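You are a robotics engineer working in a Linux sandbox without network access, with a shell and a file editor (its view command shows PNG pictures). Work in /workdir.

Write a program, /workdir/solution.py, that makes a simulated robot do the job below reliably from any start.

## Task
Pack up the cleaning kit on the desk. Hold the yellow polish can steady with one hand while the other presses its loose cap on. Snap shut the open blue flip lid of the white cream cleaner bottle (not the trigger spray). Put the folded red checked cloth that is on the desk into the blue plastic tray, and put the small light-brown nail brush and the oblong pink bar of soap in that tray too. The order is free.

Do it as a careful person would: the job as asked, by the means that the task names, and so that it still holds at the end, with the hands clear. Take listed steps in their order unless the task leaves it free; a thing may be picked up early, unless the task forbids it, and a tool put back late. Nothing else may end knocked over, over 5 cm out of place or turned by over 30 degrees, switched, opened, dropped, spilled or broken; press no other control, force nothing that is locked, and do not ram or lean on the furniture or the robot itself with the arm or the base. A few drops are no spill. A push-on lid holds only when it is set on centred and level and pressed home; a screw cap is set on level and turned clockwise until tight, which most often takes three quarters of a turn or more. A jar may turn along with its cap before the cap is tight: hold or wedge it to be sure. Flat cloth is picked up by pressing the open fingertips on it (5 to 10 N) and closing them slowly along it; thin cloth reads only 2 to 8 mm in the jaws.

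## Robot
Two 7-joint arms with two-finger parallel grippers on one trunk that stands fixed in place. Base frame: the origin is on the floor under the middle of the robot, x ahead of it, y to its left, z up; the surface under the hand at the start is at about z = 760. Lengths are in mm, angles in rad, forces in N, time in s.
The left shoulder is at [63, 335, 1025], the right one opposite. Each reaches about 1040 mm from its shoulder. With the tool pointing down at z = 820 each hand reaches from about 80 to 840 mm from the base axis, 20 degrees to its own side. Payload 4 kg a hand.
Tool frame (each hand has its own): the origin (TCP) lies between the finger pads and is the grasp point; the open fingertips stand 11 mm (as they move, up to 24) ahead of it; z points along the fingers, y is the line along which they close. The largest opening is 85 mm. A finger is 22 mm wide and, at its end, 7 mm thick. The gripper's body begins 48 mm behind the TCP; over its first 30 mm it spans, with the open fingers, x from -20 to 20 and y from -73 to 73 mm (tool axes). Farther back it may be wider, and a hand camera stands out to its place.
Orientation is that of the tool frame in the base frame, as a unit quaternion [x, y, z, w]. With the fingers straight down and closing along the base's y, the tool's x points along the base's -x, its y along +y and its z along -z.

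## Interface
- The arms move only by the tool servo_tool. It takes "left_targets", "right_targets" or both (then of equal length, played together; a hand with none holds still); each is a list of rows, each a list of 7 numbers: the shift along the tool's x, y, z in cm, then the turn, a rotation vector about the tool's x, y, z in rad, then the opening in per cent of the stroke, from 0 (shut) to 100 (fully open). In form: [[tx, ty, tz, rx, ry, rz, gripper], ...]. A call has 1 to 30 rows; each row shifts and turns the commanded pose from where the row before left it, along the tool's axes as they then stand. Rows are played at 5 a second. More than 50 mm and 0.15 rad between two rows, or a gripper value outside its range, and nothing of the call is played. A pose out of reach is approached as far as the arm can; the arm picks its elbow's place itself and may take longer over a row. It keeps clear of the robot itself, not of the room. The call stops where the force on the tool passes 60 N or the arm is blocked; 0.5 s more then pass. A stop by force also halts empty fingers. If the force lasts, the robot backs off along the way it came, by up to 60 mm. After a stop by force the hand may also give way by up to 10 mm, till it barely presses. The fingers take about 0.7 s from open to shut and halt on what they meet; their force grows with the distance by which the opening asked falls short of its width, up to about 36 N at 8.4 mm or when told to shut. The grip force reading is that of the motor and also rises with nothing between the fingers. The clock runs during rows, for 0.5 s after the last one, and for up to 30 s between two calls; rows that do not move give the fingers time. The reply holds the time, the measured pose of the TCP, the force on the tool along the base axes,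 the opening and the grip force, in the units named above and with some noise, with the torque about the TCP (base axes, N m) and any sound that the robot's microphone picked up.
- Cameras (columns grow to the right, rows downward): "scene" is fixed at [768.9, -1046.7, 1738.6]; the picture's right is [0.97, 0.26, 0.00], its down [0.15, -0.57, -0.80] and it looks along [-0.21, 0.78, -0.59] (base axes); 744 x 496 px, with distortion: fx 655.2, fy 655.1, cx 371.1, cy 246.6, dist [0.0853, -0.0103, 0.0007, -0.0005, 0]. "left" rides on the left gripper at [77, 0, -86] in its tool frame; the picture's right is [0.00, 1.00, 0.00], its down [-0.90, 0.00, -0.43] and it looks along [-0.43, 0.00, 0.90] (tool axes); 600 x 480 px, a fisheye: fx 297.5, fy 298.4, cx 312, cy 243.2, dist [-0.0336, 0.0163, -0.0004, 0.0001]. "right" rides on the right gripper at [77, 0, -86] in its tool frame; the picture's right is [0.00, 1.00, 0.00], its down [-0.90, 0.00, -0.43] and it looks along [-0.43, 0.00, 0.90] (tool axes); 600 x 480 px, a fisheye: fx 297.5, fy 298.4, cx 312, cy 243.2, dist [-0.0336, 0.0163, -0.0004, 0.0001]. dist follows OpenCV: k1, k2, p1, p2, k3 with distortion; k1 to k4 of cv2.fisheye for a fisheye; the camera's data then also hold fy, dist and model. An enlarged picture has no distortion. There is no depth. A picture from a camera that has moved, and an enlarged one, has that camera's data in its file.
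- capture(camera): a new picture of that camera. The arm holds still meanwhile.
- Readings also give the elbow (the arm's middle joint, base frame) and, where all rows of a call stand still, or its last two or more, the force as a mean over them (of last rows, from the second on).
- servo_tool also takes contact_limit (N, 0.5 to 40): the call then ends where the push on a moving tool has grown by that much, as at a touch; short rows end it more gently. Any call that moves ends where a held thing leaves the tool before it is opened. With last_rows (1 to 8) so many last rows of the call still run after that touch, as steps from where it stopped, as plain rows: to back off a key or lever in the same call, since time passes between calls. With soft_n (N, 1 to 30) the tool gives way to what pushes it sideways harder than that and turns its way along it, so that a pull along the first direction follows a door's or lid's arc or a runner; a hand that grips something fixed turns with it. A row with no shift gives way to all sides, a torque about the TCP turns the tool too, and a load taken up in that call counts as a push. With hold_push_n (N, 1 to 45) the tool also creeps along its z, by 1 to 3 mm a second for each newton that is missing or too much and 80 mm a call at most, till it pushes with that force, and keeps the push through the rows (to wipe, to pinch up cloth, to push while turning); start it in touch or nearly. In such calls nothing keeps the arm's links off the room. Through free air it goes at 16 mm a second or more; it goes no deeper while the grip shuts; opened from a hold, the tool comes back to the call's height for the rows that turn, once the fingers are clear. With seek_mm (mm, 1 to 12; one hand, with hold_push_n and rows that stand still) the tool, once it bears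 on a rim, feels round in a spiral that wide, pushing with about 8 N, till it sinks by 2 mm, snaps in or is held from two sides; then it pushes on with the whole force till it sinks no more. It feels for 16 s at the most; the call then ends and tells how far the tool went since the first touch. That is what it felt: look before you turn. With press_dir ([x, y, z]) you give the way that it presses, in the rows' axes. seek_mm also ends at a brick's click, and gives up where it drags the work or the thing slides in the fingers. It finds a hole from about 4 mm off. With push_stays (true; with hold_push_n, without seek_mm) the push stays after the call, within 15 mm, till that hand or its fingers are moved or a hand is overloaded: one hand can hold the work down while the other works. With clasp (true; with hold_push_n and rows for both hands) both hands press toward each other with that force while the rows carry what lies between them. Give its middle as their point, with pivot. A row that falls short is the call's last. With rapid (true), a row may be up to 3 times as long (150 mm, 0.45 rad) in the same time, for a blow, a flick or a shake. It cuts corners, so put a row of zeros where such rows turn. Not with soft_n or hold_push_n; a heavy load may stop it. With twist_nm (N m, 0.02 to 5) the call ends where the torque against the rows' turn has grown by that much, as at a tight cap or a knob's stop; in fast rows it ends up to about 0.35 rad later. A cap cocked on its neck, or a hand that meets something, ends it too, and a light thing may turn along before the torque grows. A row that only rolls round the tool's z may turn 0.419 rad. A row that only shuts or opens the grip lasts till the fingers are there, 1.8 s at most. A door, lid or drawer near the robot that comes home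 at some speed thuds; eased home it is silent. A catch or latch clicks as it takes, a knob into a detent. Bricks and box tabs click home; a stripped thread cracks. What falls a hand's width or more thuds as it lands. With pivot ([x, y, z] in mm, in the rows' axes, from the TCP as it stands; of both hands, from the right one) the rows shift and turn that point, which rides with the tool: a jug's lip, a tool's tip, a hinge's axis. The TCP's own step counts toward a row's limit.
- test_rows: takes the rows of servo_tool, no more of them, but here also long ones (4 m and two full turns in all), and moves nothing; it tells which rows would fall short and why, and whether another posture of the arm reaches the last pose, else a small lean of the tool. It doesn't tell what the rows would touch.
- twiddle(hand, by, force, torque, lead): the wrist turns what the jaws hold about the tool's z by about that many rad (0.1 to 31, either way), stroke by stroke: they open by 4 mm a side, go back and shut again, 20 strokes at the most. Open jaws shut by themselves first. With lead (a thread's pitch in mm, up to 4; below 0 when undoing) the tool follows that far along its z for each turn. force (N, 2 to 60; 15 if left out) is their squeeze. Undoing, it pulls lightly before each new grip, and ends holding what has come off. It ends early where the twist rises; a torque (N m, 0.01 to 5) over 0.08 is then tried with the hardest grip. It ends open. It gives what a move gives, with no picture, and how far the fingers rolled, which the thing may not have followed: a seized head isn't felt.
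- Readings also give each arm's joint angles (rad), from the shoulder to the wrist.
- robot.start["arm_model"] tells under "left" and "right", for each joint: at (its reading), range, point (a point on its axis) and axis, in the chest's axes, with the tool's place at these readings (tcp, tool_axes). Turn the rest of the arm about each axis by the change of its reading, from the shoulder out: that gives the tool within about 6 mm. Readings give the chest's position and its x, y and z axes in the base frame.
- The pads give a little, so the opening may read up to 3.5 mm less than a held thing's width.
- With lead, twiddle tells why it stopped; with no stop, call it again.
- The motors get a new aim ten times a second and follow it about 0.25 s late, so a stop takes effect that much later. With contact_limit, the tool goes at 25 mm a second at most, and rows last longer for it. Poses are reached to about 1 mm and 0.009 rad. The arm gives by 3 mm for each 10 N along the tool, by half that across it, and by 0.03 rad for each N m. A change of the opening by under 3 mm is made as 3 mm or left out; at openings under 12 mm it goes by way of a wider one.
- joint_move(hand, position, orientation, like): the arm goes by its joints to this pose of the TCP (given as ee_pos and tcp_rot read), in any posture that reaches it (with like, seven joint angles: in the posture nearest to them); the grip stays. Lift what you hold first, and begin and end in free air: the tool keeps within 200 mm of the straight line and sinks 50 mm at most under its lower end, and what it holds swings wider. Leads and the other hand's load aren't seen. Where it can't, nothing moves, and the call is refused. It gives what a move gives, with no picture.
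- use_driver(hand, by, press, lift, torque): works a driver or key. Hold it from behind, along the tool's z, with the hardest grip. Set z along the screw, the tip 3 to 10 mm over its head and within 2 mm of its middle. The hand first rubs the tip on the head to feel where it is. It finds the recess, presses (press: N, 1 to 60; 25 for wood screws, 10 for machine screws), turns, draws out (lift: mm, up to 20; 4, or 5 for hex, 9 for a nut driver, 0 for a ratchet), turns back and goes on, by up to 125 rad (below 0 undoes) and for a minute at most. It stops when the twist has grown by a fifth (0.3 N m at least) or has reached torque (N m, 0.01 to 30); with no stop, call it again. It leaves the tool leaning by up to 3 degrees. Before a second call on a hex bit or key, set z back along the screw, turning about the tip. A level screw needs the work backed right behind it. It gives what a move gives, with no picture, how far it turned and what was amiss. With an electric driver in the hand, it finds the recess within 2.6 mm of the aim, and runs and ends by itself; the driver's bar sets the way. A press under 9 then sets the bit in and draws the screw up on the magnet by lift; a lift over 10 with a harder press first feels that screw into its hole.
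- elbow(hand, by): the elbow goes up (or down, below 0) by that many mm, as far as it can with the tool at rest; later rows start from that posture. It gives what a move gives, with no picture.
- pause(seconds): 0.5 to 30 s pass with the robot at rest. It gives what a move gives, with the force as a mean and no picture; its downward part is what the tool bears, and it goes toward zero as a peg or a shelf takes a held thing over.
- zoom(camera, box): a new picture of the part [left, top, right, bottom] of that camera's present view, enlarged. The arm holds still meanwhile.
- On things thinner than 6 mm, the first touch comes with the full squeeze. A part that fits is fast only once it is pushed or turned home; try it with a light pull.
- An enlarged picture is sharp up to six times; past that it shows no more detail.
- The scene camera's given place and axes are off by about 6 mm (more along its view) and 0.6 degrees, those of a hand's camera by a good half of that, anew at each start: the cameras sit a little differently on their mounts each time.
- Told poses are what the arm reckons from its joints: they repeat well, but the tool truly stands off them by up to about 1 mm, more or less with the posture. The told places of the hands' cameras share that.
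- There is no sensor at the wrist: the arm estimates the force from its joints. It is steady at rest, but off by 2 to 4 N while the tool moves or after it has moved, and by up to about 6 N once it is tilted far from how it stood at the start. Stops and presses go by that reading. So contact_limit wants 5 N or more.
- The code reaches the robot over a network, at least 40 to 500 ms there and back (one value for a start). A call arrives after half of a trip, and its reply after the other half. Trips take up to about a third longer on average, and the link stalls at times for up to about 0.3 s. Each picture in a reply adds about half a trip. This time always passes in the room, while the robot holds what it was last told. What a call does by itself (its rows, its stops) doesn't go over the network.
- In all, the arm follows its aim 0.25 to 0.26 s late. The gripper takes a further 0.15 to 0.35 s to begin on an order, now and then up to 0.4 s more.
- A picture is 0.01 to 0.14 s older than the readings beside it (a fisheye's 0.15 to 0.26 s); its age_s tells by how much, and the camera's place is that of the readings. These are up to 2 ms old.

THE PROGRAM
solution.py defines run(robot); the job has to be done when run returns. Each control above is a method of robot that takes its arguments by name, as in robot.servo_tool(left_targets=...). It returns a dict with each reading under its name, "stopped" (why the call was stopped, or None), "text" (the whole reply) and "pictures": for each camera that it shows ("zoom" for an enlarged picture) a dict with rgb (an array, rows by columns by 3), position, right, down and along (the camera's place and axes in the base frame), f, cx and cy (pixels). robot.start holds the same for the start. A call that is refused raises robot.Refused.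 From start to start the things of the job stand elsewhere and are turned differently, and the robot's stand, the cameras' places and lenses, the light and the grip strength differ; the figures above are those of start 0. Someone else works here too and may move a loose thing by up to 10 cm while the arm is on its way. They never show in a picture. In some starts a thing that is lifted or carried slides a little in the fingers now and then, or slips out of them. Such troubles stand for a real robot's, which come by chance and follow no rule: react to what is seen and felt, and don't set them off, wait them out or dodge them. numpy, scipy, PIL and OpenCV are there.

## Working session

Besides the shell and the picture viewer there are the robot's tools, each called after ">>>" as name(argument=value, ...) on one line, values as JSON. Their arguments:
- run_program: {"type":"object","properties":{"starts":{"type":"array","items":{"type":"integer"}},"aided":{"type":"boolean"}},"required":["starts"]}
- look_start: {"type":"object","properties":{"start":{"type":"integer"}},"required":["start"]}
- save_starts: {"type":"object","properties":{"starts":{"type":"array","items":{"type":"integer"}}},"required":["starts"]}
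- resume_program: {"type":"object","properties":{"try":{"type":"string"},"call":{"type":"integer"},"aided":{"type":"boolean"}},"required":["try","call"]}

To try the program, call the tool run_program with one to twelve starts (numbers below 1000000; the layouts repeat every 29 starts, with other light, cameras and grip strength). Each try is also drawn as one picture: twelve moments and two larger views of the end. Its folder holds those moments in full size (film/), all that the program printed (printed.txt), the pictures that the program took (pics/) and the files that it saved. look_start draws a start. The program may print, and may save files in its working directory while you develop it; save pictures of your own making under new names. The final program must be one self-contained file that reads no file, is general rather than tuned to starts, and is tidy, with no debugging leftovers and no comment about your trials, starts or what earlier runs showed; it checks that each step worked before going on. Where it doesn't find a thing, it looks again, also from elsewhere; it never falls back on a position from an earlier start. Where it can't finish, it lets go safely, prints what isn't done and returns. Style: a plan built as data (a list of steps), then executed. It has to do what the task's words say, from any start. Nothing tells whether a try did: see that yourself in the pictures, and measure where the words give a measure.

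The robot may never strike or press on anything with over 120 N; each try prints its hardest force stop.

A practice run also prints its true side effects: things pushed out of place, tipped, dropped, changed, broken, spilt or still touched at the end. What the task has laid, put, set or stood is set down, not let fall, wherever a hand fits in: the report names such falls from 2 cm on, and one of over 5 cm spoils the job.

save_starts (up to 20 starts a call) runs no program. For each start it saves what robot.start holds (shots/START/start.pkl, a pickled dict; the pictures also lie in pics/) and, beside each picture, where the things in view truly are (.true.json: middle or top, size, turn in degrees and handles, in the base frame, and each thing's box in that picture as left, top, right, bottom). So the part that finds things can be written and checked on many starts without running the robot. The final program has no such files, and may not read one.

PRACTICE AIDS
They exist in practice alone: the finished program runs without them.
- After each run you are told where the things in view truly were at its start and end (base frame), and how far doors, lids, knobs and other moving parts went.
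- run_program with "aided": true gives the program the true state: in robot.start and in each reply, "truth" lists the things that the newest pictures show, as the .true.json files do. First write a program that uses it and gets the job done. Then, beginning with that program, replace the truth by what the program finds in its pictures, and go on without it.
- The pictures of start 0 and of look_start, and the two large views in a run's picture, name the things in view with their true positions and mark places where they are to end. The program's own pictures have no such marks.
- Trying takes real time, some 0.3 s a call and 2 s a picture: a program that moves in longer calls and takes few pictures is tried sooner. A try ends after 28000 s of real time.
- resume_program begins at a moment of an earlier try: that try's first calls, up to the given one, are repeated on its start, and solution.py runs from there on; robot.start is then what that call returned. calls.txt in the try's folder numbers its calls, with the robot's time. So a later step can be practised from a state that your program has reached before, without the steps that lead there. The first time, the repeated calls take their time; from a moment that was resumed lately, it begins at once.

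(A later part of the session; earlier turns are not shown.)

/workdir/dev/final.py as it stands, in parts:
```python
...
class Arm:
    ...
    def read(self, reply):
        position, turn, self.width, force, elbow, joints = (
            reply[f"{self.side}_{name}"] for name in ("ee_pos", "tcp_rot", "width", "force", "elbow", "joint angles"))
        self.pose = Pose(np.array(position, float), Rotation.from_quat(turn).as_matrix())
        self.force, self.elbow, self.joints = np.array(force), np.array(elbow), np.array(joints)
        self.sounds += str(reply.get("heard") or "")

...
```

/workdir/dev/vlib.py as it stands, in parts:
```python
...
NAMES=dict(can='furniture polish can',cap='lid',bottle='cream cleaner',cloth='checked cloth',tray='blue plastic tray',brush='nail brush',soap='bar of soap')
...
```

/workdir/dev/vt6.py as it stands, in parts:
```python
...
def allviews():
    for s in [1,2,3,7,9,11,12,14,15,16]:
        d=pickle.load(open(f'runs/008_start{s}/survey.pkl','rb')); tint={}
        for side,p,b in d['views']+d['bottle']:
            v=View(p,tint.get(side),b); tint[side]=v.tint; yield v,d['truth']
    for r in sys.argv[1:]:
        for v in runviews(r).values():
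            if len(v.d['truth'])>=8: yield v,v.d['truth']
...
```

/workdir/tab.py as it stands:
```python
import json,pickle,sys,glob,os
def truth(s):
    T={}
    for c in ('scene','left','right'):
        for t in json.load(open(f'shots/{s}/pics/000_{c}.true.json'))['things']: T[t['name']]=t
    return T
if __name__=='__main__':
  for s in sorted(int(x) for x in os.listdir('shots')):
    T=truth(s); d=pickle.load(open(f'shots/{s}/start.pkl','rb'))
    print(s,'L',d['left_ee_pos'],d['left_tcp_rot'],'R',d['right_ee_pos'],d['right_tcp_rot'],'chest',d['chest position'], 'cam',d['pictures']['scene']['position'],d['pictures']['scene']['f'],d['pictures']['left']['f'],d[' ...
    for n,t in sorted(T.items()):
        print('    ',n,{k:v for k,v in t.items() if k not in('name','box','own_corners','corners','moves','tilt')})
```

```bash
cd /workdir && cat dev/p5_desk.py dev/debug.py dev/vlib.py
```

```text
# --------------------------------------------------------------------------- what is known, and getting about

def station(x, y, heading, pitch):
    return Pose(np.array([x, y, DESK + 370.0]), facing(rad(heading), rad(pitch)))


RESTS = {DOWN: {"left": station(430, 430, -12, 25), "right": station(430, -460, 12, 25)},
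         LEVEL: {"left": station(700, 380, 4, 88), "right": station(700, -380, -4, 88)}}
LOOKOUTS = [("right", station(440, -340, 5, 36)), ("left", station(440, 120, -5, 36)),
            ("left", station(640, 300, 0, 28)), ("right", station(640, -140, 5, 28))]
MORE_LOOKOUTS = [("right", station(400, -200, 20, 8)), ("left", station(400, 260, -20, 8)),
                 ("right", station(730, -300, 10, 32)), ("left", station(730, 90, -15, 36))]
KINDS = ("can", "bottle", "cap", "tray", "cloth", "soap", "brush")
# Balls (x, y, z, radius) round a thing that hangs in the fingers, in its own axes.
FILLINGS = {"soap": [(-17, 0, 15, 31), (17, 0, 15, 31)], "brush": [(x, 0, 18, 25) for x in (-28, 0, 28)],
            "cap": [(0, 0, 26, 37)], "can": [(0, 0, z, 31) for z in (31, 65, 100, 135, 168)],
            "cloth": [(0, 0, -20, 55), (-50, 0, -55, 55), (50, 0, -55, 55)]}


def filling(thing, grasp):
    """The balls round a thing, in the axes of the tool that takes it."""
    balls = np.array(FILLINGS[thing.kind], float)
    return np.column_stack([(thing.placed(balls[:, :3]) - grasp.p) @ grasp.R, balls[:, 3]])


def ways_out(side, pose):
    """Poses round and above one, turned as it is or squarely away from the shoulder."""
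    ahead, across, rise, square = grid([60, 0, -80, -160], [-110, 0, 110], [0, 60, 130, 200, 280], [False, True])
    points = pose.p + np.column_stack([ahead, across, rise]) @ spin(2, bearing(side, pose.p)).T
    squared = facing(bearing(side, points), max(pose.attitude()[1], rad(25)))
    return Pose(points, np.where(square[:, None, None], squared, pose.R))


class Desk:
    """The arms, the things as last seen, and the ways between them."""

    def __init__(self, robot):
        self.robot = robot
        self.arms = {side: Arm(robot, side) for side in SIDES}
        self.things = {}
        self.clutter = None
        self.fastened = set()           # the things whose lid or cap was heard and seen to be home
        self.can_home = None            # where the can stood before it was first shifted

    def other(self, arm):
        return next(each for each in self.arms.values() if each is not arm)

    # ---- seeing

    def look(self, arm):
        picture = self.robot.capture(camera=arm.side)["pictures"][arm.side]
        view = View(picture, arm.tint, np.vstack([each.balls(loaded=False) for each in self.arms.values()]))
        arm.tint = view.tint
        return view

    def note(self, kind, views, near=None):
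        """Find a thing in the views and keep its place; returns it, or None."""
        thing = find(kind, views, [each for each in self.things.values() if each.kind != kind], near)
        if thing:
            self.things[kind] = thing
        return thing

    def sight(self, kind, views):
        """The thing, found anew round where it was."""
        thing = self.note(kind, views, self.things[kind])
        if not thing:
            del self.things[kind]
            raise Trouble(f"the {kind} is not where it was")
        return thing

    def tour(self, lookouts):
        views = []
        for side, pose in lookouts:
            self.travel(self.arms[side], pose)
            views.append(self.look(self.arms[side]))
        return views

    def survey(self, kinds):
        """Look over the whole desk for these things, from further places where one stays hidden."""
        views = self.tour(LOOKOUTS)
        missing = [kind for kind in kinds if not self.note(kind, views)]
        if missing:
            more = self.tour(MORE_LOOKOUTS)
            for kind in missing:
                if not (self.note(kind, views + more) or self.note(kind, more)):
                    self.things.pop(kind, None)
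        if self.clutter is None:
            self.clutter = Clutter(views, self.things.values())

    def locate(self, kind):
        if kind not in self.things:
            for arm in self.arms.values():
                self.park(arm)
            self.survey([each for each in KINDS if each == kind or not self.fastened & {"can"} or each not in ("can", "cap")])
        if kind not in self.things:
            raise Trouble(f"the {kind} is nowhere to be seen")
        return self.things[kind]

    # ---- judging poses

    def clearance(self, balls, skip=(), other=None):
        """For each set of balls, its least gap to the things, the clutter and the other arm's balls."""
        centres, radii = balls[..., :3], balls[..., 3]
        gaps = [distance(thing, centres) for kind, thing in self.things.items() if kind not in skip]
        gaps.append(radii + 20 + 10 * (centres[..., 2] - radii - DESK))   # fingertips may all but touch the desk
        if self.clutter:
            gaps.append(self.clutter.distance(centres))
        if other is not None:
            gaps.append((cdist(centres.reshape(-1, 3), other[:, :3]) - other[:, 3]).min(axis=1).reshape(radii.shape) - 8)
        return (np.min(gaps, axis=0) - radii).min(axis=-1)

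    def rate(self, side, stages, opening, skip=(), other=None, wrist=DOWN, least=6):
        """A cost for each candidate, whose poses are given stage by stage; endless for those that won't do."""
        cost = np.max([strain(side, poses, wrist) for poses in stages], axis=0)
        fit = np.isfinite(cost)
        if fit.any():
            gap = np.min([self.clearance(arm_balls(side, poses[fit], opening), skip, other) for poses in stages], axis=0)
            cost[fit] += np.where(gap < least, np.inf, (np.maximum(28 - gap, 0) / 12) ** 2)
        return cost

    # ---- getting about

    def route(self, arm, goal):
        """A short clear way to a pose, as a list of corners: one near its start, one near its end, and the end."""
        other = self.other(arm).balls()

        def gaps_at(poses):
            return self.clearance(arm_balls(arm.side, poses, min(arm.width, STROKE), arm.load), other=other)

        def length(start, end):
            far, angle = start.gap(end)
            return np.maximum(far, 250 * angle)

        def toll(start, end, count):
            poses = start.toward(end, count)
            _, joints, far = posture(arm.side, poses)
            gaps = gaps_at(poses)
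            sound = ((in_reach(joints, far, 0) & (gaps > least))[1:] & (np.abs(np.diff(joints, axis=0)).max(axis=-1) < 0.6))
            return np.where(sound.all(axis=0), length(start, end) * (1 + (np.maximum(4 - gaps / 10, 0) ** 2).mean(axis=0)), np.inf)

        least = min(8, gaps_at(arm.pose[None])[0] - 2, gaps_at(goal[None])[0] - 2)
        outs, ins = ways_out(arm.side, arm.pose), ways_out(arm.side, goal)
        i, j = grid(np.arange(len(outs.p)), np.arange(len(ins.p)))
        ends = toll(arm.pose[None], outs, 14)[i] + toll(goal[None], ins, 14)[j]
        bound = ends + length(outs[i], ins[j])
        order = np.argsort(bound)[:np.isfinite(bound).sum()]
        best, lowest = None, np.inf
        for batch in np.array_split(order, len(order) // 30 + 1):
            if not len(batch) or bound[batch[0]] > 0.85 * lowest:
                break
            cost = ends[batch] + toll(outs[i[batch]], ins[j[batch]], 32)
            if cost.min() < lowest:
                best, lowest = batch[np.argmin(cost)], cost.min()
        if best is None:
            raise Trouble(f"there is no clear way for the {arm.side} hand")
        return outs[i[best]], ins[j[best]], goal

    def travel(self, arm, goal):
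        """Take a hand to a pose; the wrist changes its bend high up at the hand's resting place."""
        now, then = (DOWN if posture(arm.side, pose)[1][5] > 0 else LEVEL for pose in (arm.pose, goal))
        if now != then:
            self.travel(arm, RESTS[now][arm.side])
            arm.swing(RESTS[then][arm.side])
        if max(arm.pose.gap(goal)[0], 100 * arm.pose.gap(goal)[1]) > 2:
            arm.move(*self.route(arm, goal), step=35 if arm.load is None else 25)

    def park(self, arm):
        rest = RESTS[DOWN][arm.side]
        self.travel(arm, rest)
        if np.abs(arm.joints - posture(arm.side, rest)[1]).max() > 0.4:
            arm.swing(rest)

    def close_in(self, arm, kind, grasp, distances, wrist=DOWN):
        """Go up to a grasp along the fingers, looking from each distance; returns the grasp as it came to be."""
        self.travel(arm, grasp.backed(distances[0]))
        for back in (*distances[1:], 0):
            before = self.things[kind]
            after = self.sight(kind, [self.look(arm)])
            turn = wrapped(after.yaw - before.yaw, math.pi) if kind in ("soap", "brush") else 0.0
            grasp = Pose(after.foot + spin(2, turn) @ (grasp.p - before.foot), spin(2, turn) @ grasp.R)
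            gap = self.clearance(arm_balls(arm.side, grasp[None], arm.asked), (kind,), self.other(arm).balls())[0]
            if np.linalg.norm(after.foot - before.foot) > (40 if kind == "cloth" else 20) or abs(turn) > 0.3 or gap < 1:
                raise Trouble(f"the {kind} is not quite where it was")
            arm.creep(grasp.backed(back))
        return grasp


# ---- DEV ONLY
import pickle, time, traceback
_NAMES=dict(can='furniture polish can',cap='lid',bottle='cream cleaner',cloth='checked cloth',tray='blue plastic tray',brush='nail brush',soap='bar of soap')
_T={}; _LOG=[]; _VIEWS=[]; _S={'n':0,'t':0}
def _log(*a): _LOG.append(' '.join(str(x) for x in a))
def _r(v,n=0): return str(np.round(np.asarray(v,float),n).tolist()).replace('.0,',',').replace('.0]',']').replace(' ','')
class _Spy:
    def __init__(s,r): s._r=r; s.start=r.start; s.Refused=r.Refused
    def __getattr__(s,name):
        f=getattr(s._r,name)
        def g(**k):
            r=f(**k); _S['n']+=1
            for t in r.get('truth') or []: _T[t['name']]=dict(t,n=_S['n'])
            h=k.get('hand') or k.get('camera') or ('left' if 'left_targets' in k else 'right')
            if h+'_ee_pos' in r:
                _S['t']=r['clock']; P=Pose(np.array(r[h+'_ee_pos']),Rotation.from_quat(r[h+'_tcp_rot']).as_matrix())
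                o={a:b for a,b in k.items() if a in('contact_limit','hold_push_n')}
                _log(f"#{_S['n']} t{r['clock']:.0f} {h[0]} {'swing' if name=='joint_move' else len(k.get(h+'_targets',[]))}",*o.values(),_r(P.p,1),_r(np.degrees(P.attitude())),'F'+_r(r[h+'_force']),f"w{r[h+'_width']}",'J'+_r(r[h+'_joint angles'][2:],1),
                     ('STOP '+r['stopped'][:110].replace('the force on the tool changed by as much as was asked; the commanded','touch')) if r['stopped'] else '',('HEARD '+str(r['heard'])) if r.get('heard') else '')
            return r
        return g
def _tr(k):
    t=_T.get(_NAMES[k]); return t and {a:b for a,b in t.items() if a in('centre','yaw','tilt','foot_top_z','n')}
_note=Desk.note
def _note2(self,kind,views,near=None):
    others=[e for e in self.things.values() if e.kind!=kind]; t=_note(self,kind,views,near); tr=_T.get(_NAMES[kind]); e=''
    if t and tr:
        e='err'+_r(t.foot[:2]-np.array(tr['centre'][:2]))+' %.0fd'%wrapped(np.degrees(t.yaw)-tr.get('yaw',0)-(90 if kind in('tray','bottle') else 0),360 if kind=='bottle' else 180)*(kind not in('can','cap','cloth'))+f" z{tr['centre'][2]:.0f} tilt{tr.get('tilt')}"
    q='' if not t else _r(t.size) if kind=='cloth' else 'q%.2f'%agreement(t,[Window(v,t,others,20) for v in views])[0]
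    _log(f"   see#{_S['n']}",kind,len(views),_r(t.foot[:2]) if t else f'NONE {_tr(kind)}',f'{np.degrees(t.yaw):.0f}' if t else '',f'lid{np.degrees(t.lid):.0f}' if t and kind=='bottle' else '',q,e); return t
Desk.note=_note2
def _look(self,arm):
    picture=self.robot.capture(camera=arm.side)['pictures'][arm.side]; balls=np.vstack([e.balls(loaded=False) for e in self.arms.values()])
    view=View(picture,arm.tint,balls); arm.tint=view.tint
    _VIEWS.append(dict(n=_S['n'],side=arm.side,picture={a:b for a,b in picture.items() if a!='rgb'},jpg=cv2.imencode('.png',picture['rgb'])[1],tint=view.tint,balls=balls,truth=dict(_T),things={k:(t.foot,t.yaw,t.lid,t.extent) for k,t in self.things.items()},poses={s:(a.pose.p,a.pose.R) for s,a in self.arms.items()}))
    return view
Desk.look=_look
_cc=cap_and_can
def cap_and_can(desk,holder,cap):
    r=_cc(desk,holder,cap); _log('   can/cap',[(_r(t.foot,1),_r(np.degrees(t.lean))) for t in r],'truth',_tr('can'),_tr('cap')); return r
_attempt=attempt
def attempt(desk,action):
    _log('==',getattr(action,'__name__',''),f'cpu{time.process_time():.0f}')
    def a(d):
        try: action(d)
        except (Trouble,desk.robot.Refused) as e: _log('TROUBLE',e); raise
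    return _attempt(desk,a)
_run=run
def run(robot):
    try: _run(_Spy(robot))
    except Exception: _log(traceback.format_exc()); raise
    finally:
        open('log.txt','w').write('\n'.join(_LOG)+'\n'); pickle.dump(_VIEWS,open('views.pkl','wb'))
import sys,time,pickle,glob; sys.path.insert(0,'.')
exec(open('dev/final.py').read())
NAMES=dict(can='furniture polish can',cap='lid',bottle='cream cleaner',cloth='checked cloth',tray='blue plastic tray',brush='nail brush',soap='bar of soap')
def runviews(run,ns=None):
    out={}
    for d in pickle.load(open(f'runs/{run}/views.pkl','rb')):
        if ns is not None and d['n'] not in ns: continue
        p=dict(d['picture'],rgb=cv2.imdecode(d['jpg'],1)); v=View(p,d['tint'],d['balls']); v.rgb=p['rgb']; v.d=d; out[d['n']]=v
    return out
def tthing(T,k):
    tr=T[NAMES[k]]; z=tr['foot_top_z'][0] if 'foot_top_z' in tr else 760.
    return Thing(k,np.array([*tr['centre'][:2],z]),rad(tr.get('yaw',0)+(90 if k in('tray','bottle') else 0)),rad(80))
def crop(v,thing,S=150,pad=1.3,more=()):
    u=v.project(np.vstack([q for q,_ in coloured_parts(thing)])); u=np.clip(u,0,[600,480]); m=(u.max(0)+u.min(0))/2; h=int((u.max(0)-u.min(0)).max()*pad)+4
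    s=S/h; M=np.array([[s,0,S/2-s*m[0]],[0,s,S/2-s*m[1]]])
    a=cv2.warpAffine(v.rgb,M,(S,S),flags=cv2.INTER_CUBIC)
    mp=(np.dstack([v.colour(COLOURS[thing.kind]),v.colour(white)*.6,(1-v.open)*.7])*255).astype(np.uint8); b=cv2.warpAffine(mp,M,(S,S))
    for t in (thing,*more):
      for pts,_ in coloured_parts(t):
        q=(pts-v.origin)@v.axes.T; hull=cv2.convexHull((q[:,:2]/np.maximum(q[:,2:],1)).astype(np.float32),returnPoints=False)[:,0]
        P=pts[hull]; P=np.vstack([np.linspace(x,y,8) for x,y in zip(P,np.roll(P,-1,0))])
        cv2.polylines(b,[np.round((v.project(P)*s+M[:,2])*16).astype(np.int32)],True,(255,255,255) if t is thing else (255,255,0),1,cv2.LINE_AA,4)
    return np.hstack([a,b])
def sheet(ims,cols,f='view/a.png'):
    ims=list(ims)+[0*ims[0]]*(-len(ims)%cols)
    cv2.imwrite(f,np.vstack([np.hstack(ims[i:i+cols]) for i in range(0,len(ims),cols)])[...,::-1])
```

```bash
cd /workdir && cat dev/p6_skills.py
```

```text
# --------------------------------------------------------------------------- taking and setting down

HELD_WIDTHS = {"soap": (46, 63), "brush": (29, 41), "cap": (44, 60), "can": (52, 61), "cloth": (1.5, 25)}
OPENINGS = {"soap": STROKE, "brush": 72}


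def cheapest(options, complaint):
    """The first items of the option (cost, ...) that costs least."""
    cost, *choice = min(options, key=lambda option: option[0], default=(np.inf,))
    if not np.isfinite(cost):
        raise Trouble(complaint)
    return choice


def approach(grasps, farthest=90):
    return [grasps, grasps.backed(farthest / 2), grasps.backed(farthest)]


def check_hold(arm, kind):
    low, high = HELD_WIDTHS[kind]
    if not low < arm.width < high:
        raise Trouble(f"the {kind} is not in the {arm.side} hand, whose jaws read {arm.width:.0f} mm")


def lift(desk, arm, thing, height):
    """Raise the thing that the jaws have shut on, and check that it comes along."""
    check_hold(arm, thing.kind)
    arm.held, arm.load = thing.kind, filling(thing, arm.pose)
    del desk.things[thing.kind]
    arm.move(arm.pose.raised(height), step=15)
    check_hold(arm, thing.kind)


def lower_to_touch(arm, height):
    """Sink until something bears the load, expected with the TCP at this height.  A touch that
    comes early counts only if it comes again."""
    for _ in range(4):
        top = arm.pose.p[2]
        touched = arm.sink(max(top - height, 0) + 10, 6, step=3)
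        if not touched or arm.pose.p[2] < height + 3 or top - arm.pose.p[2] < 3:
            return touched
    return True


def release(arm, opening):
    arm.grip(opening)
    arm.held = arm.load = None


def press_home(arm, forces, travel=22):
    """Press down harder and harder until something snaps; tells whether it did."""
    for force in forces:
        if arm.sounds or not arm.sink(travel, force, step=1.5):
            break
    return bool(arm.sounds)


def tip_on(point, R, lead=0.0):
    """Poses that put the lowest edge of the shut fingertips on a point; lead picks a place along that edge."""
    edge = np.stack([-11 * np.tanh(30 * R[..., 2, 0]), lead + 0 * R[..., 2, 0], fingertip(0) + 0 * R[..., 2, 0]], axis=-1)
    return Pose(point - (R @ edge[..., None])[..., 0], R)


# --------------------------------------------------------------------------- the flip lid

def lid_stroke(bottle, R, angles):
    """Poses whose fingertips lie on the back of the lid when it stands open by these angles."""
    lead = -7 * np.sign(R[..., 1] @ bottle.axes[:, 0])
    return [tip_on(bottle.placed(HINGE + spin(1, angle) @ [-29, 0, LID_TOP + 3]), R, lead) for angle in angles]


def view_bottle(desk, arm):
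    """See the bottle's top close up from two sides."""
    top = desk.things["bottle"].placed(np.array([0, 0, 215.0]))
    headings = rad(np.arange(0, 360, 10.0))
    poses = turned_about(top, facing(headings, rad(46))).backed(130)
    cost = desk.rate(arm.side, [poses], STROKE, other=desk.other(arm).balls())
    first, = cheapest(zip(cost + np.roll(cost, -6), range(len(cost))), "the bottle can't be seen close up")
    views = desk.tour([(arm.side, poses[first]), (arm.side, poses[(first + 6) % len(cost)])])
    return desk.sight("bottle", views)


def shut_lid(desk):
    """Swing the lid over with the shut fingertips and press it until it clicks."""
    bottle = desk.locate("bottle")
    arm = min(desk.arms.values(), key=lambda each: np.linalg.norm(bottle.foot - shoulder(each.side)))
    desk.park(desk.other(arm))
    bottle = view_bottle(desk, arm)
    angles = np.linspace(min(max(bottle.lid + rad(32), rad(112)), rad(170)), 0, 12)
    R = facing(*grid(bottle.yaw + rad([90, -90]), rad([0, 15, 30])))
    stroke = lid_stroke(bottle, R, angles)
    cost = desk.rate(arm.side, [stroke[0].raised(55), stroke[0], stroke[-1]], 0, ("bottle",), desk.other(arm).balls())
    R, = cheapest(zip(cost + 2 * R[:, 2, 0], R), "the flip lid is out of reach")
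    desk.travel(arm, lid_stroke(bottle, R, angles)[0].raised(55))
    seen = desk.sight("bottle", [desk.look(arm)])
    if np.linalg.norm(seen.foot - bottle.foot) > 10:
        raise Trouble("the bottle is not quite where it was")
    desk.things["bottle"] = bottle
    stroke = lid_stroke(bottle, R, angles)
    arm.grip(0)
    arm.creep(stroke[0])
    arm.sounds = ""
    arm.follow(stroke[1:], 3, contact_limit=15)
    clicked = arm.pose.gap(stroke[-1])[0] < 8 and press_home(arm, (15, 28, 40, 40))
    arm.move(arm.pose.raised(60), step=15)
    arm.grip(STROKE)
    if view_bottle(desk, arm).lid < rad(25) and clicked:
        desk.fastened.add("bottle")


# --------------------------------------------------------------------------- filling the tray

FLOOR = 3.0                             # the tray's floor stands this far over the desk
GATHERED = (170, 135, 42)               # size of the cloth once it has been pinched up and set down


def in_tray(desk, kind):
    if kind not in desk.things or "tray" not in desk.things:
        return False
    thing = desk.things[kind]
    return plan_distance(desk.things["tray"].local(thing.foot), TRAY_FLOOR, 12) < (-25 if kind == "cloth" else -5)


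def berth(desk, side, thing, grasp, opening):
    """The best place in the tray for a thing that is taken by this grasp: its cost, the tool's pose
    and the thing as it will lie."""
    tray = desk.things["tray"]
    heading, pitch = grasp.attitude()
    x, y, yaw = grid(np.arange(-102, 103, 12.0), np.arange(-80, 81, 10.0), tray.yaw + rad(np.arange(0, 360, 15)))
    feet = tray.placed(np.column_stack([x, y, np.full(len(x), FLOOR)]))
    edges = Pose(feet, spin(2, yaw)).carry(ring(*thing.size[:2], CORNERS[thing.kind], 10)[::2])
    room = -plan_distance(tray.local(edges), TRAY_FLOOR, 12).max(axis=1)
    x, y, yaw, feet, edges, room = (each[room > 0] for each in (x, y, yaw, feet, edges, room))
    poses = Pose(feet + spin(2, yaw - heading) @ (grasp.p - thing.foot), facing(yaw, pitch))
    cost = desk.rate(side, [poses, poses.raised(75)], opening, (thing.kind, "cloth"), least=4)
    cost += np.maximum(8 - room, 0) / 8 - np.abs(x) / 40 + (np.abs(y) / 30 if thing.kind == "cloth" else -np.abs(y) / 60)
    for kind in ("cloth", "soap", "brush"):
        if kind != thing.kind and kind in desk.things:
            gap = distance(desk.things[kind], np.concatenate([edges, feet[:, None]], axis=1)).min(axis=1)
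            cost += np.maximum(12 - gap, 0) / 3 + np.where((gap < 3) & ("cloth" not in (kind, thing.kind)), np.inf, 0)
    best = np.argmin(cost)
    return cost[best], poses[best], replace(thing, foot=feet[best], yaw=yaw[best])


def carry_to_tray(desk, arm, thing, grasp, opening, height):
    """Bring the held thing to this height over its place in the tray; returns the pose to set it down at."""
    for _ in range(4):
        tray = desk.locate("tray")
        pose, laid = cheapest([berth(desk, arm.side, thing, grasp, opening)], f"the tray has no room for the {thing.kind}")
        desk.travel(arm, pose.raised(height))
        check_hold(arm, thing.kind)
        seen = desk.note("tray", [desk.look(each) for each in desk.arms.values()], tray) or tray
        if np.linalg.norm(seen.foot - tray.foot) < 8 and abs(wrapped(seen.yaw - tray.yaw, math.pi)) < 0.06:
            return pose, laid
    raise Trouble("the tray does not stay put")


def leave_in_tray(desk, arm, laid, opening):
    """Let go, rise and see where the thing lies."""
    release(arm, opening)
    arm.move(arm.pose.raised(75), step=15)
    desk.things[laid.kind] = laid
    arm.grip(STROKE)
    desk.travel(arm, Pose(laid.foot, facing(bearing(arm.side, laid.foot), rad(10))).backed(200))
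    desk.sight(laid.kind, [desk.look(arm)])


def stow_cloth(desk):
    """Pinch the cloth up by its middle and let it down into one end of the tray."""
    desk.locate("tray")
    cloth = desk.locate("cloth")
    grasps = turned_about(cloth.foot + 45 * UP, facing(cloth.yaw + rad([0, 90, 180, 270]), 0))
    arm, grasp = cheapest([(cost + np.linalg.norm(cloth.foot - shoulder(side)) / 200, arm, grasps[i])
                           for side, arm in desk.arms.items()
                           for i, cost in enumerate(desk.rate(side, approach(grasps, 120), STROKE, ("cloth",)))],
                          "the cloth is out of reach")
    desk.park(desk.other(arm))
    desk.close_in(arm, "cloth", grasp, (130, 50))
    if not lower_to_touch(arm, DESK + 16):
        raise Trouble("the fingertips did not meet the cloth")
    arm.play([arm.row()] * 3, hold_push_n=8)
    rows = []
    for arm.asked in np.linspace(0.95 * STROKE, 0, 20):
        rows.append(arm.row())
    arm.play(rows + rows[-1:] * 3, hold_push_n=8)
    grasp = Pose(np.array([*arm.pose.p[:2], DESK + 34]), arm.pose.R)
    cloth = Thing("cloth", np.array([*arm.pose.p[:2], DESK]), grasp.attitude()[0], extent=GATHERED)
    lift(desk, arm, cloth, 170)
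    pose, laid = carry_to_tray(desk, arm, cloth, grasp, 50, 185)
    arm.follow([pose], 15, contact_limit=8)
    check_hold(arm, "cloth")
    leave_in_tray(desk, arm, laid, 50)


def bar_grasp(desk, thing, skip=()):
    """The best arm and grasp across an oblong thing, with their cost.  The jaws may stand askew to it:
    it turns to them as they shut."""
    width, height = thing.size[1], 15 if thing.kind == "soap" else 23
    flip, skew, pitch, bank, slide = grid([0, 180], [-27, -18, -9, 0, 9, 18, 27], [0, 12, 24, 34, 44, 54], [-8, 0, 8], [-14, 0, 14])
    R = facing(thing.yaw + rad(flip + skew), rad(pitch), rad(bank))
    tips = np.array([(x, y, fingertip(width)) for x in (-10, 10) for y in (-width / 2 - 6, width / 2 + 6)])
    short = 2 - height - (R[:, 2] @ tips.T).min(axis=1)
    grasps = Pose(thing.placed(np.column_stack([slide, 0 * slide, height + 0 * slide])), R).backed((short / -R[:, 2, 2])[:, None])
    price = (skew / 18) ** 2 + np.abs(bank) / 5 + np.abs(slide) / 14 + (pitch / 55) ** 2
    options = []
    for side, arm in desk.arms.items():
        cost = price + desk.rate(side, approach(grasps) + [grasps.raised(45)], OPENINGS[thing.kind], (thing.kind, *skip))
        for tilt in np.unique(pitch):
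            best = np.argmin(np.where(pitch == tilt, cost, np.inf))
            if pitch[best] == tilt:
                options.append((cost[best], arm, grasps[best]))
    for option in sorted(options, key=lambda option: option[0]):
        if np.isfinite(option[0]) and np.isfinite(berth(desk, option[1].side, thing, option[2], width + 14)[0]):
            return option
    return np.inf, None, None


def stow_bar(desk, kind):
    """Take the soap or the brush and set it down on the tray's floor."""
    desk.locate("tray")
    thing = desk.locate(kind)
    cost, arm, grasp = bar_grasp(desk, thing)
    if "can" in desk.things and cost > 3:
        freer, free_arm, free_grasp = bar_grasp(desk, thing, ("can",))
        if cost > freer + 3:
            shift_can_from(desk, np.vstack([arm_balls(free_arm.side, pose, STROKE) for pose in approach(free_grasp)]))
            cost, arm, grasp = bar_grasp(desk, thing)
    if arm is None:
        raise Trouble(f"no grasp reaches the {kind}")
    desk.park(desk.other(arm))
    arm.grip(OPENINGS[kind])
    grasp = desk.close_in(arm, kind, grasp, (90, 40))
    arm.grip(0)
    thing = replace(desk.things[kind], yaw=grasp.attitude()[0])
    lift(desk, arm, thing, 45)
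    opening = arm.width + 14
    pose, laid = carry_to_tray(desk, arm, thing, grasp, opening, 75)
    arm.follow([pose.raised(20)], 5, contact_limit=10)
    lower_to_touch(arm, pose.p[2])
    leave_in_tray(desk, arm, laid, opening)


# --------------------------------------------------------------------------- the can and its cap

CAN_GRIP, CAP_GRIP = 118.0, 34.0        # heights at which they are held, over their own undersides


def can_plan(desk, suits):
    """The arm and the grasp to hold the can by, and the least shift after which suits(arm, pose, can) holds."""
    can = desk.things["can"]
    options = []
    for side, arm in desk.arms.items():
        headings = bearing(side, can.foot) + rad(np.arange(-72, 73, 12))
        holds = turned_about(can.foot + CAN_GRIP * UP, facing(headings, rad(85)))
        costs = desk.rate(side, approach(holds, 120), STROKE, ("can",), wrist=LEVEL)
        for i in np.flatnonzero(np.isfinite(costs)):
            options.append((costs[i], arm, holds[i], np.zeros(3)))
            options += [(costs[i] + 3 + far / 50, arm, holds[i], spin(2, rad(way)) @ [far, 0, 0])
                        for far in (45, 90, 140, 200) for way in range(0, 360, 30)]
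    best = (np.inf,)
    for cost, arm, hold, shift in sorted(options, key=lambda option: option[0]):
        if cost >= best[0]:
            break
        if can_way_is_clear(desk, arm, hold, shift):
            total = cost + suits(arm, hold.shifted(shift), replace(can, foot=can.foot + shift))
            best = min(best, (total, arm, hold, shift), key=lambda option: option[0])
    return cheapest([best], "the can can't be held where it is needed")


def can_way_is_clear(desk, arm, hold, shift):
    can = desk.things["can"]
    way = hold.toward(hold.shifted(shift), 9)
    gaps = desk.clearance(arm_balls(arm.side, way.raised(6), STROKE, filling(can, hold)), ("can",))
    return (np.isfinite(strain(arm.side, way[1:], LEVEL)).all() and gaps.min() > min(12, gaps[0] - 1)
            and desk.clutter.edge_distance(can.foot + shift) > 50) or not shift.any()


def take_can(desk, arm, hold):
    desk.park(desk.other(arm))
    desk.close_in(arm, "can", hold, (120, 60), LEVEL)
    arm.grip(0)
    check_hold(arm, "can")
    arm.held = "can"
    desk.things["can"] = Thing("can", np.array([*arm.pose.p[:2], DESK]))


def carry_can(desk, arm, shift):
    """Carry the can just clear of the desk and stand it down again, still held."""
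    if not shift.any():
        return
    start = arm.pose
    if desk.can_home is None:
        desk.can_home = desk.things["can"].foot
    arm.move(start.raised(7), start.raised(7).shifted(shift), step=10)
    desk.things["can"] = Thing("can", np.array([*arm.pose.p[:2], DESK]))
    lower_to_touch(arm, start.p[2])
    check_hold(arm, "can")


def leave_can(arm):
    release(arm, STROKE)
    arm.move(arm.pose.backed(110), step=15)


def shift_can_from(desk, balls):
    """Stand the can clear of the room that another move needs."""
    def suits(arm, pose, can):
        return 0 if (distance(can, balls[:, :3]) - balls[:, 3]).min() > 30 else np.inf

    arm, hold, shift = can_plan(desk, suits)
    take_can(desk, arm, hold)
    carry_can(desk, arm, shift)
    leave_can(arm)


def capping(desk, side, can, holder_balls):
    """The cost of the best way to cap the held can, the grasp on the cap and the pose that seats it."""
    heading, pitch = np.meshgrid(rad(np.arange(0, 360, 15)), rad([0, 12, 22, 31, 39, 46]))
    R = facing(heading.ravel(), pitch.ravel())
    picks = turned_about(desk.things["cap"].foot + CAP_GRIP * UP, R)
    seats = picks.shifted(can.foot + CAP_SEAT * UP - desk.things["cap"].foot)
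    seat_cost = desk.rate(side, [seats, seats.raised(55)], STROKE, ("cap", "can"), holder_balls).reshape(pitch.shape)
    if not np.isfinite(seat_cost).any():
        return np.inf, None, None
    can_balls = np.column_stack([can.foot + np.array(FILLINGS["can"])[:, :3], np.array(FILLINGS["can"])[:, 3] - 6])
    pick_cost = desk.rate(side, approach(picks) + [picks.raised(45)], STROKE, ("cap", "can"),
                          np.vstack([holder_balls, can_balls])).reshape(pitch.shape)
    total = pick_cost.min(axis=1) + seat_cost.min(axis=1) + (pitch[:, 0] / rad(40)) ** 2
    row = np.argmin(total)
    pick, seat = (row * pitch.shape[1] + np.argmin(cost[row]) for cost in (pick_cost, seat_cost))
    return total[row], picks[pick], seats[seat]


def cap_and_can(desk, holder, cap):
    """The can and the cap near its top, as the holding hand's camera shows them."""
    view = desk.look(holder)
    found = []
    for thing, hides in ((desk.things["can"], [cap]), (cap, [])):
        windows = [Window(view, thing, hides, 20)]
        found.append(fitted(thing, windows, "xyz", (3, 1, 0.3)))
    return found


def cap_can(desk):
    """Hold the can with one hand; with the other set the cap on and press it home."""
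    desk.locate("can")
    desk.locate("cap")
    holder, hold, shift = can_plan(
        desk, lambda arm, pose, can: capping(desk, desk.other(arm).side, can, arm_balls(arm.side, pose, 57))[0])
    capper = desk.other(holder)
    take_can(desk, holder, hold)
    carry_can(desk, holder, shift)
    can = desk.things["can"]
    grasp, seat = cheapest([capping(desk, capper.side, can, holder.balls())], "the cap can't be brought to the can")
    desk.close_in(capper, "cap", grasp, (90, 45))
    capper.grip(47)
    lift(desk, capper, desk.things["cap"], 45)
    desk.travel(capper, seat.raised(55))
    capper.move(seat.raised(37), step=8)
    for _ in range(3):
        check_hold(capper, "cap")
        seen_can, seen_cap = cap_and_can(desk, holder, Thing("cap", capper.pose.p - CAP_GRIP * UP))
        offset = (seen_can.foot - seen_cap.foot) * [1, 1, 0]
        if np.linalg.norm(offset) < 1.2:
            break
        capper.move(capper.pose.shifted(offset), step=5)
    capper.sounds = ""
    lower_to_touch(capper, seat.p[2] + 1)
    snapped = press_home(capper, (12, 20, 28), 14)
    release(capper, STROKE)
    capper.move(capper.pose.raised(55), step=12)
    if not snapped:
        capper.grip(0)
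        top = tip_on(can.foot + (CAP_SEAT + SIZES["cap"][2]) * UP, seat.R)
        capper.move(top.raised(15), step=10)
        lower_to_touch(capper, top.p[2] + 1)
        snapped = press_home(capper, (25, 40, 40))
        capper.move(capper.pose.raised(30), step=12)
        capper.grip(STROKE)
    if snapped:
        desk.fastened.add("can")
    desk.park(capper)
    if desk.can_home is not None and can_way_is_clear(desk, holder, holder.pose, desk.can_home - can.foot):
        carry_can(desk, holder, desk.can_home - can.foot)
    leave_can(holder)


# --------------------------------------------------------------------------- the job

def get_ready(desk):
    """Turn both hands' cameras toward the desk and take stock of it."""
    for side, pose in LOOKOUTS[:2]:
        desk.arms[side].swing(pose)
    desk.survey(KINDS)


def let_go(desk):
    """After trouble: set down whatever is held, and draw back from whatever is near."""
    for arm in sorted(desk.arms.values(), key=lambda each: each.held == "can"):
        if arm.held == "can":
            leave_can(arm)
        elif arm.held:
            if arm.width > HELD_WIDTHS[arm.held][0]:
                lower_to_touch(arm, DESK + 20)
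            release(arm, STROKE)
            arm.move(arm.pose.raised(70), step=15)
        arm.grip(STROKE)


@dataclass
class Step:
    what: str
    do: callable
    done: callable


PLAN = [
    Step("look over the desk", get_ready, lambda desk: desk.clutter is not None),
    Step("snap the flip lid shut", shut_lid, lambda desk: "bottle" in desk.fastened),
    Step("put the cloth in the tray", stow_cloth, lambda desk: in_tray(desk, "cloth")),
    Step("put the soap in the tray", lambda desk: stow_bar(desk, "soap"), lambda desk: in_tray(desk, "soap")),
    Step("put the nail brush in the tray", lambda desk: stow_bar(desk, "brush"), lambda desk: in_tray(desk, "brush")),
    Step("press the cap on the can", cap_can, lambda desk: "can" in desk.fastened),
]
TRIES = 4


def attempt(desk, action):
    """Tells whether the action ran through."""
    try:
        action(desk)
        return True
    except (Trouble, desk.robot.Refused) as trouble:
        print(trouble)
        return False


def run(robot):
    desk = Desk(robot)
    for step in PLAN:
        for _ in range(TRIES):
            if step.done(desk):
                break
            if not attempt(desk, step.do):
                attempt(desk, let_go)
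    for arm in desk.arms.values():
        attempt(desk, lambda desk: desk.park(arm))
    undone = [step.what for step in PLAN if not step.done(desk)]
    print("Not done: " + "; ".join(undone) if undone else "All done.")
```

```bash
cd /workdir; cat dev/vt6.py dev/vtest2.py dev/ptest.py; ls runs
```

```text
exec(open('dev/vlib.py').read())
def allviews():
    for s in [1,2,3,7,9,11,12,14,15,16]:
        d=pickle.load(open(f'runs/008_start{s}/survey.pkl','rb')); tint={}
        for side,p,b in d['views']+d['bottle']:
            v=View(p,tint.get(side),b); tint[side]=v.tint; yield v,d['truth']
    for r in sys.argv[1:]:
        for v in runviews(r).values():
            if len(v.d['truth'])>=8: yield v,v.d['truth']
S={k:[] for k in('soap','cloth','brush','cap','band','tray','bottle','sofa','desk','roundpink','dome','scrub')}
def hull(v,pts):
    m=np.zeros(v.u.shape,np.uint8); q=(pts-v.origin)@v.axes.T
    if (q[:,2]>10).all(): cv2.fillConvexPoly(m,cv2.convexHull(v.project(pts).astype(np.int32)),1)
    return m
for v,T in allviews():
    th={k:tthing(T,k) for k in NAMES}; b=th['bottle'].foot
    M={k:hull(v,t.placed(np.vstack([ring(*t.size[:2],CORNERS[k],z) for z in(0,t.size[2]+(40 if k=='bottle' else 0))]))) for k,t in th.items()}
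    def add(name,m,excl=(),er=5):
        m=cv2.erode(m,np.ones((er,er)))
        for k in excl: m=m&(1-cv2.dilate(M[k],np.ones((7,7))))
        i=np.flatnonzero((m>0)&(v.open>.95))
        if len(i): i=np.random.choice(i,min(len(i),400),replace=False); S[name].append(np.column_stack([v.u.ravel()[i],v.v.ravel()[i],v.light.ravel()[i]]))
    for k in('soap','brush','cap'): add(k,hull(v,th[k].placed(SHAPES[k])),['can','bottle'],7)
    if T['checked cloth']['centre'][2]<770: add('cloth',hull(v,th['cloth'].placed(ring(160,160,10,10))),['tray','can','bottle'])
    add('tray',hull(v,th['tray'].placed(ring(280,230,24,58))),['cloth','soap','brush','can','bottle'])
    add('bottle',hull(v,th['bottle'].placed(SHAPES['neck'])))
    add('dome',hull(v,th['can'].placed(SHAPES['dome'])))
    add('band',hull(v,th['can'].placed(disc(28,20,160)))&(1-hull(v,th['can'].placed(SHAPES['dome']))),['cap'])
    add('sofa',hull(v,b+ring(300,100,10,0)+[100,800,0]),['can'])
    add('scrub',hull(v,b+ring(30,80,10,40)+[370,397,0]),['can'])
    add('desk',hull(v,b+ring(330,700,10,0)+[120,330,0]),list(NAMES))
ims=[]
for k,L in S.items():
    if not L: continue
    A=np.vstack(L); im=np.zeros((400,400,3),np.float32)
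    c={'cap':(0,-1.2,3),'band':(0,-.6,2.4),'tray':(-.5,.4,1.6),'bottle':(-.7,.7,2.4),'sofa':(-.2,-.2,1.2),'scrub':(-.7,.7,2.4)}.get(k,(0.15,0,1.0)); sc=400/c[2]
    uu,vv=np.meshgrid((np.arange(400)-200)/sc+c[0],(200-np.arange(400))/sc+c[1])
    test=dict(COLOURS,band=yellow,sofa=yellow,desk=desk_brown,dome=white,scrub=dark_blue).get(k); im[...,2]=test(uu,vv)*110
    if k=='cloth': im[...,2]+=pink(uu,vv)*60
    for ch,sel in((0,A[:,2]<75),(1,A[:,2]>=75)):
        H=np.histogram2d((c[1]-A[sel,1])*sc+200,(A[sel,0]-c[0])*sc+200,400,[[0,400]]*2)[0]; im[...,ch]=np.clip(np.log1p(cv2.GaussianBlur(H,(0,0),1)*3)*110,0,255)
    im=im.astype(np.uint8); st=.1 if c[2]<1.5 else .5 if c[2]>2 else .2
    for g in np.arange(-3,3,st):
        x=int((g-c[0])*sc+200); y=int((c[1]-g)*sc+200); cv2.line(im,(x,392),(x,400),(255,255,255)); cv2.putText(im,f'{g:.1f}',(x-10,388),0,.33,(255,255,255)); cv2.line(im,(0,y),(6,y),(255,255,255)); cv2.putText(im,f'{g:.1f}',(8,y+3),0,.33,(255,255,255))
    cv2.putText(im,k,(300,20),0,.6,(255,255,255)); ims.append(im)
sheet(ims,4)
exec(open('dev/vtest1.py').read().split("\n#MAIN")[0])
ALL=[1,2,3,7,9,11,12,14,15,16]
def loadrun(s):
    d=pickle.load(open(f'runs/008_start{s}/survey.pkl','rb')); tint={}; V=[]
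    for side,p,b in d['views']+d['bottle']:
        v=View(p,tint.get(side),b); tint[side]=v.tint; v.rgb=p['rgb']; V.append(v)
    return d['truth'],V[:4],V[4:]
def err(k,t,T,V,others):
    if t is None: return f' {k} NONE'
    tr=T[NAMES[k]]; c=np.array(tr['centre']); e=t.foot[:2]-c[:2]
    dy=wrapped(np.degrees(t.yaw)-tr.get('yaw',0)-(90 if k in('tray','bottle') else 0),360 if k=='bottle' else 90 if k=='cloth' else 180)
    line=f' {k} {e[0]:.0f},{e[1]:.0f}'+(f',{dy:.0f}d' if k not in('can','cap') else '')+(f' lid{np.degrees(t.lid):.0f}' if k=='bottle' else '')
    if k!='cloth': line+=' q%.2f'%agreement(t,[Window(v,t,others,20) for v in V])[0]
    return line
#MAIN
if __name__=='__main__':
  for s in [int(a) for a in sys.argv[1:]] or ALL:
    T,V,B=loadrun(s); t0=time.process_time(); found=[]; line=f'{s}:'
    for k in('can','bottle','cap','tray','cloth','soap','brush'):
        t=find(k,V,found); line+=err(k,t,T,V,found)
        if t: found.append(t)
    print(line,'t%.1f'%(time.process_time()-t0))
    b=Thing('bottle',np.array([*T['cream cleaner']['centre'][:2],760.]))
    print('     ',*[err('bottle',find('bottle',vv,(),b),T,vv,()) for vv in (B[:1],B[1:2],B[2:],B[:2])])
    pickle.dump([(t.kind,t.foot,t.yaw,t.lid,t.extent) for t in found],open(f'runs/008_start{s}/found.pkl','wb'))
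import sys,time,pickle; sys.path.insert(0,'.')
exec(open('dev/final.py').read())
from tab import truth
NAMES=dict(can='furniture polish can',cap='lid',bottle='cream cleaner',cloth='checked cloth',tray='blue plastic tray',brush='nail brush',soap='bar of soap')
def views(s):
    d=pickle.load(open(f'runs/008_start{s}/survey.pkl','rb')); tint={}; V=[]
    for side,p,b in d['views']:
        v=View(p,tint.get(side),b); tint[side]=v.tint; V.append(v)
    return V,[Thing(k,f,y,l,extent=e) for k,f,y,l,e in pickle.load(open(f'runs/008_start{s}/found.pkl','rb'))]
CL={}
class Fake:
    def __init__(s): s.start=pickle.load(open('shots/0/start.pkl','rb'))
def setpose(arm,pose):
    arm.pose=pose; arm.elbow,arm.joints,_=posture(arm.side,pose)
def world(s):
    import copy
    T=truth(s); desk=Desk(Fake())
    if not CL: V,th=views(16); CL['c']=Clutter(V,th)
    b=np.array(T['cream cleaner flip lid']['pivot'],float)*[1,1,0]+[0,-20,760]
    c=copy.copy(CL['c']); c.XS=(c.XS[0]+b[0]-570,0); c.YS=(c.YS[0]+b[1]+300,0); desk.clutter=c
    for k,n in NAMES.items():
        if k=='bottle': desk.things[k]=Thing(k,b,rad(90),rad(80))
        elif k=='cap': desk.things[k]=Thing(k,b+[180,160,0])
        else: desk.things[k]=Thing(k,np.array([*T[n]['centre'][:2],760.]),rad(T[n].get('yaw',0)+(90 if k=='tray' else 0)))
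    for a in desk.arms.values(): setpose(a,RESTS[DOWN][a.side])
    return desk
def att(p,side):
    h,pi=p.attitude(); return f"{side[0]} h{np.degrees(wrapped(h-bearing(side,p.p))):.0f} p{np.degrees(pi):.0f}"
def go(desk,arm,goal):
    if posture(arm.side,goal)[1][5]<0<arm.joints[5]: setpose(arm,RESTS[LEVEL][arm.side])
    t=time.process_time()
    try: r=desk.route(arm,goal); w=[arm.pose,*r]; g=min(desk.clearance(arm_balls(arm.side,a.toward(b,40),min(arm.width,85),arm.load),other=desk.other(arm).balls()).min() for a,b in zip(w,w[1:])); out=f'(g{g:.0f},z{max(q.p[2] for q in r):.0f},{time.process_time()-t:.0f}s)' if g<15 or time.process_time()-t>2 else ''
    except Trouble: out=' NOROUTE'
    setpose(arm,goal); return out
#MAIN
for s in [int(a) for a in sys.argv[1:]] or range(20):
    desk=world(s); t0=time.process_time(); line=f'{s}:'
    cl=desk.things.pop('cloth'); g=Pose(cl.foot+34*UP,facing(0.,0.)); c,p,laid=berth(desk,'left',replace(cl,extent=GATHERED),g,50); desk.things['cloth']=laid
    line+=f' cloth {c:.1f} {desk.things["tray"].local(laid.foot)[:2].round()}'
    for k in('soap','brush'):
        th=desk.things[k]; c,arm,g=bar_grasp(desk,th); c2,a2,g2=bar_grasp(desk,th,('can',))
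        line+=f' | {k} {c:.1f}/{c2:.1f}'
        if c>c2+3: arm,g=a2,g2; line+=' SHIFT'
        if arm is None: continue
        line+=' '+att(g,arm.side)+f' sk{np.degrees(wrapped(g.attitude()[0]-th.yaw,np.pi)):.0f} b{np.degrees(np.arcsin(g.R[2,1])):.0f}'+go(desk,arm,g.backed(90))
        th=replace(th,yaw=g.attitude()[0]); del desk.things[k]; setpose(arm,g.raised(45)); arm.load=filling(th,g); arm.width=th.size[1]
        c,p,laid=berth(desk,arm.side,th,g,th.size[1]+14); line+=f' >{c:.1f} {desk.things["tray"].local(laid.foot)[:2].round()}'+go(desk,arm,p.raised(75)); desk.things[k]=laid; arm.load=None
        line+=go(desk,arm,RESTS[DOWN][arm.side])
    t1=time.process_time()
    try:
        holder,hold,shift=can_plan(desk, lambda arm, pose, can: capping(desk, desk.other(arm).side, can, arm_balls(arm.side, pose, 57))[0])
        line+=f' | hold {att(hold,holder.side)} {shift[:2].round()}'+go(desk,holder,hold.backed(120)); setpose(holder,hold.shifted(shift)); holder.width=57
        can=desk.things['can']=replace(desk.things['can'],foot=desk.things['can'].foot+shift); cp=desk.other(holder)
        c,g,seat=capping(desk,cp.side,can,holder.balls()); line+=f' cap {c:.1f} {att(g,cp.side)}'+go(desk,cp,g.backed(90))
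        cp.load=filling(desk.things.pop('cap'),g); cp.width=52; setpose(cp,g.raised(45)); line+=' '+att(seat,cp.side)+go(desk,cp,seat.raised(55))
    except Trouble as e: line+=' | '+str(e)
    print(line,f't{t1-t0:.0f}+{time.process_time()-t1:.0f}',flush=True)
002_start0
003_start0
004_start0
005_start0
006_start0
007_start1
007_start10
007_start12
007_start13
007_start2
007_start3
007_start4
007_start5
007_start6
007_start8
008_start1
008_start11
008_start12
008_start14
008_start15
008_start16
008_start2
008_start3
008_start7
008_start9
009_start0
```

```bash
cd /workdir && sed -i "s/if len(v.d\['truth'\])>=8: yield/if all(n in v.d['truth'] for n in NAMES.values()): yield/" dev/vt6.py && python3 - <<'E'
import re
s=open('dev/vt6.py').read()
s=s.replace("for v,T in allviews():\n","for v,T in allviews():\n    if not all(n in T for n in NAMES.values()): continue\n")
open('dev/vt6.py','w').write(s)
E
python3 dev/vt6.py 009_start0 && echo ok
```

```text
ok
```

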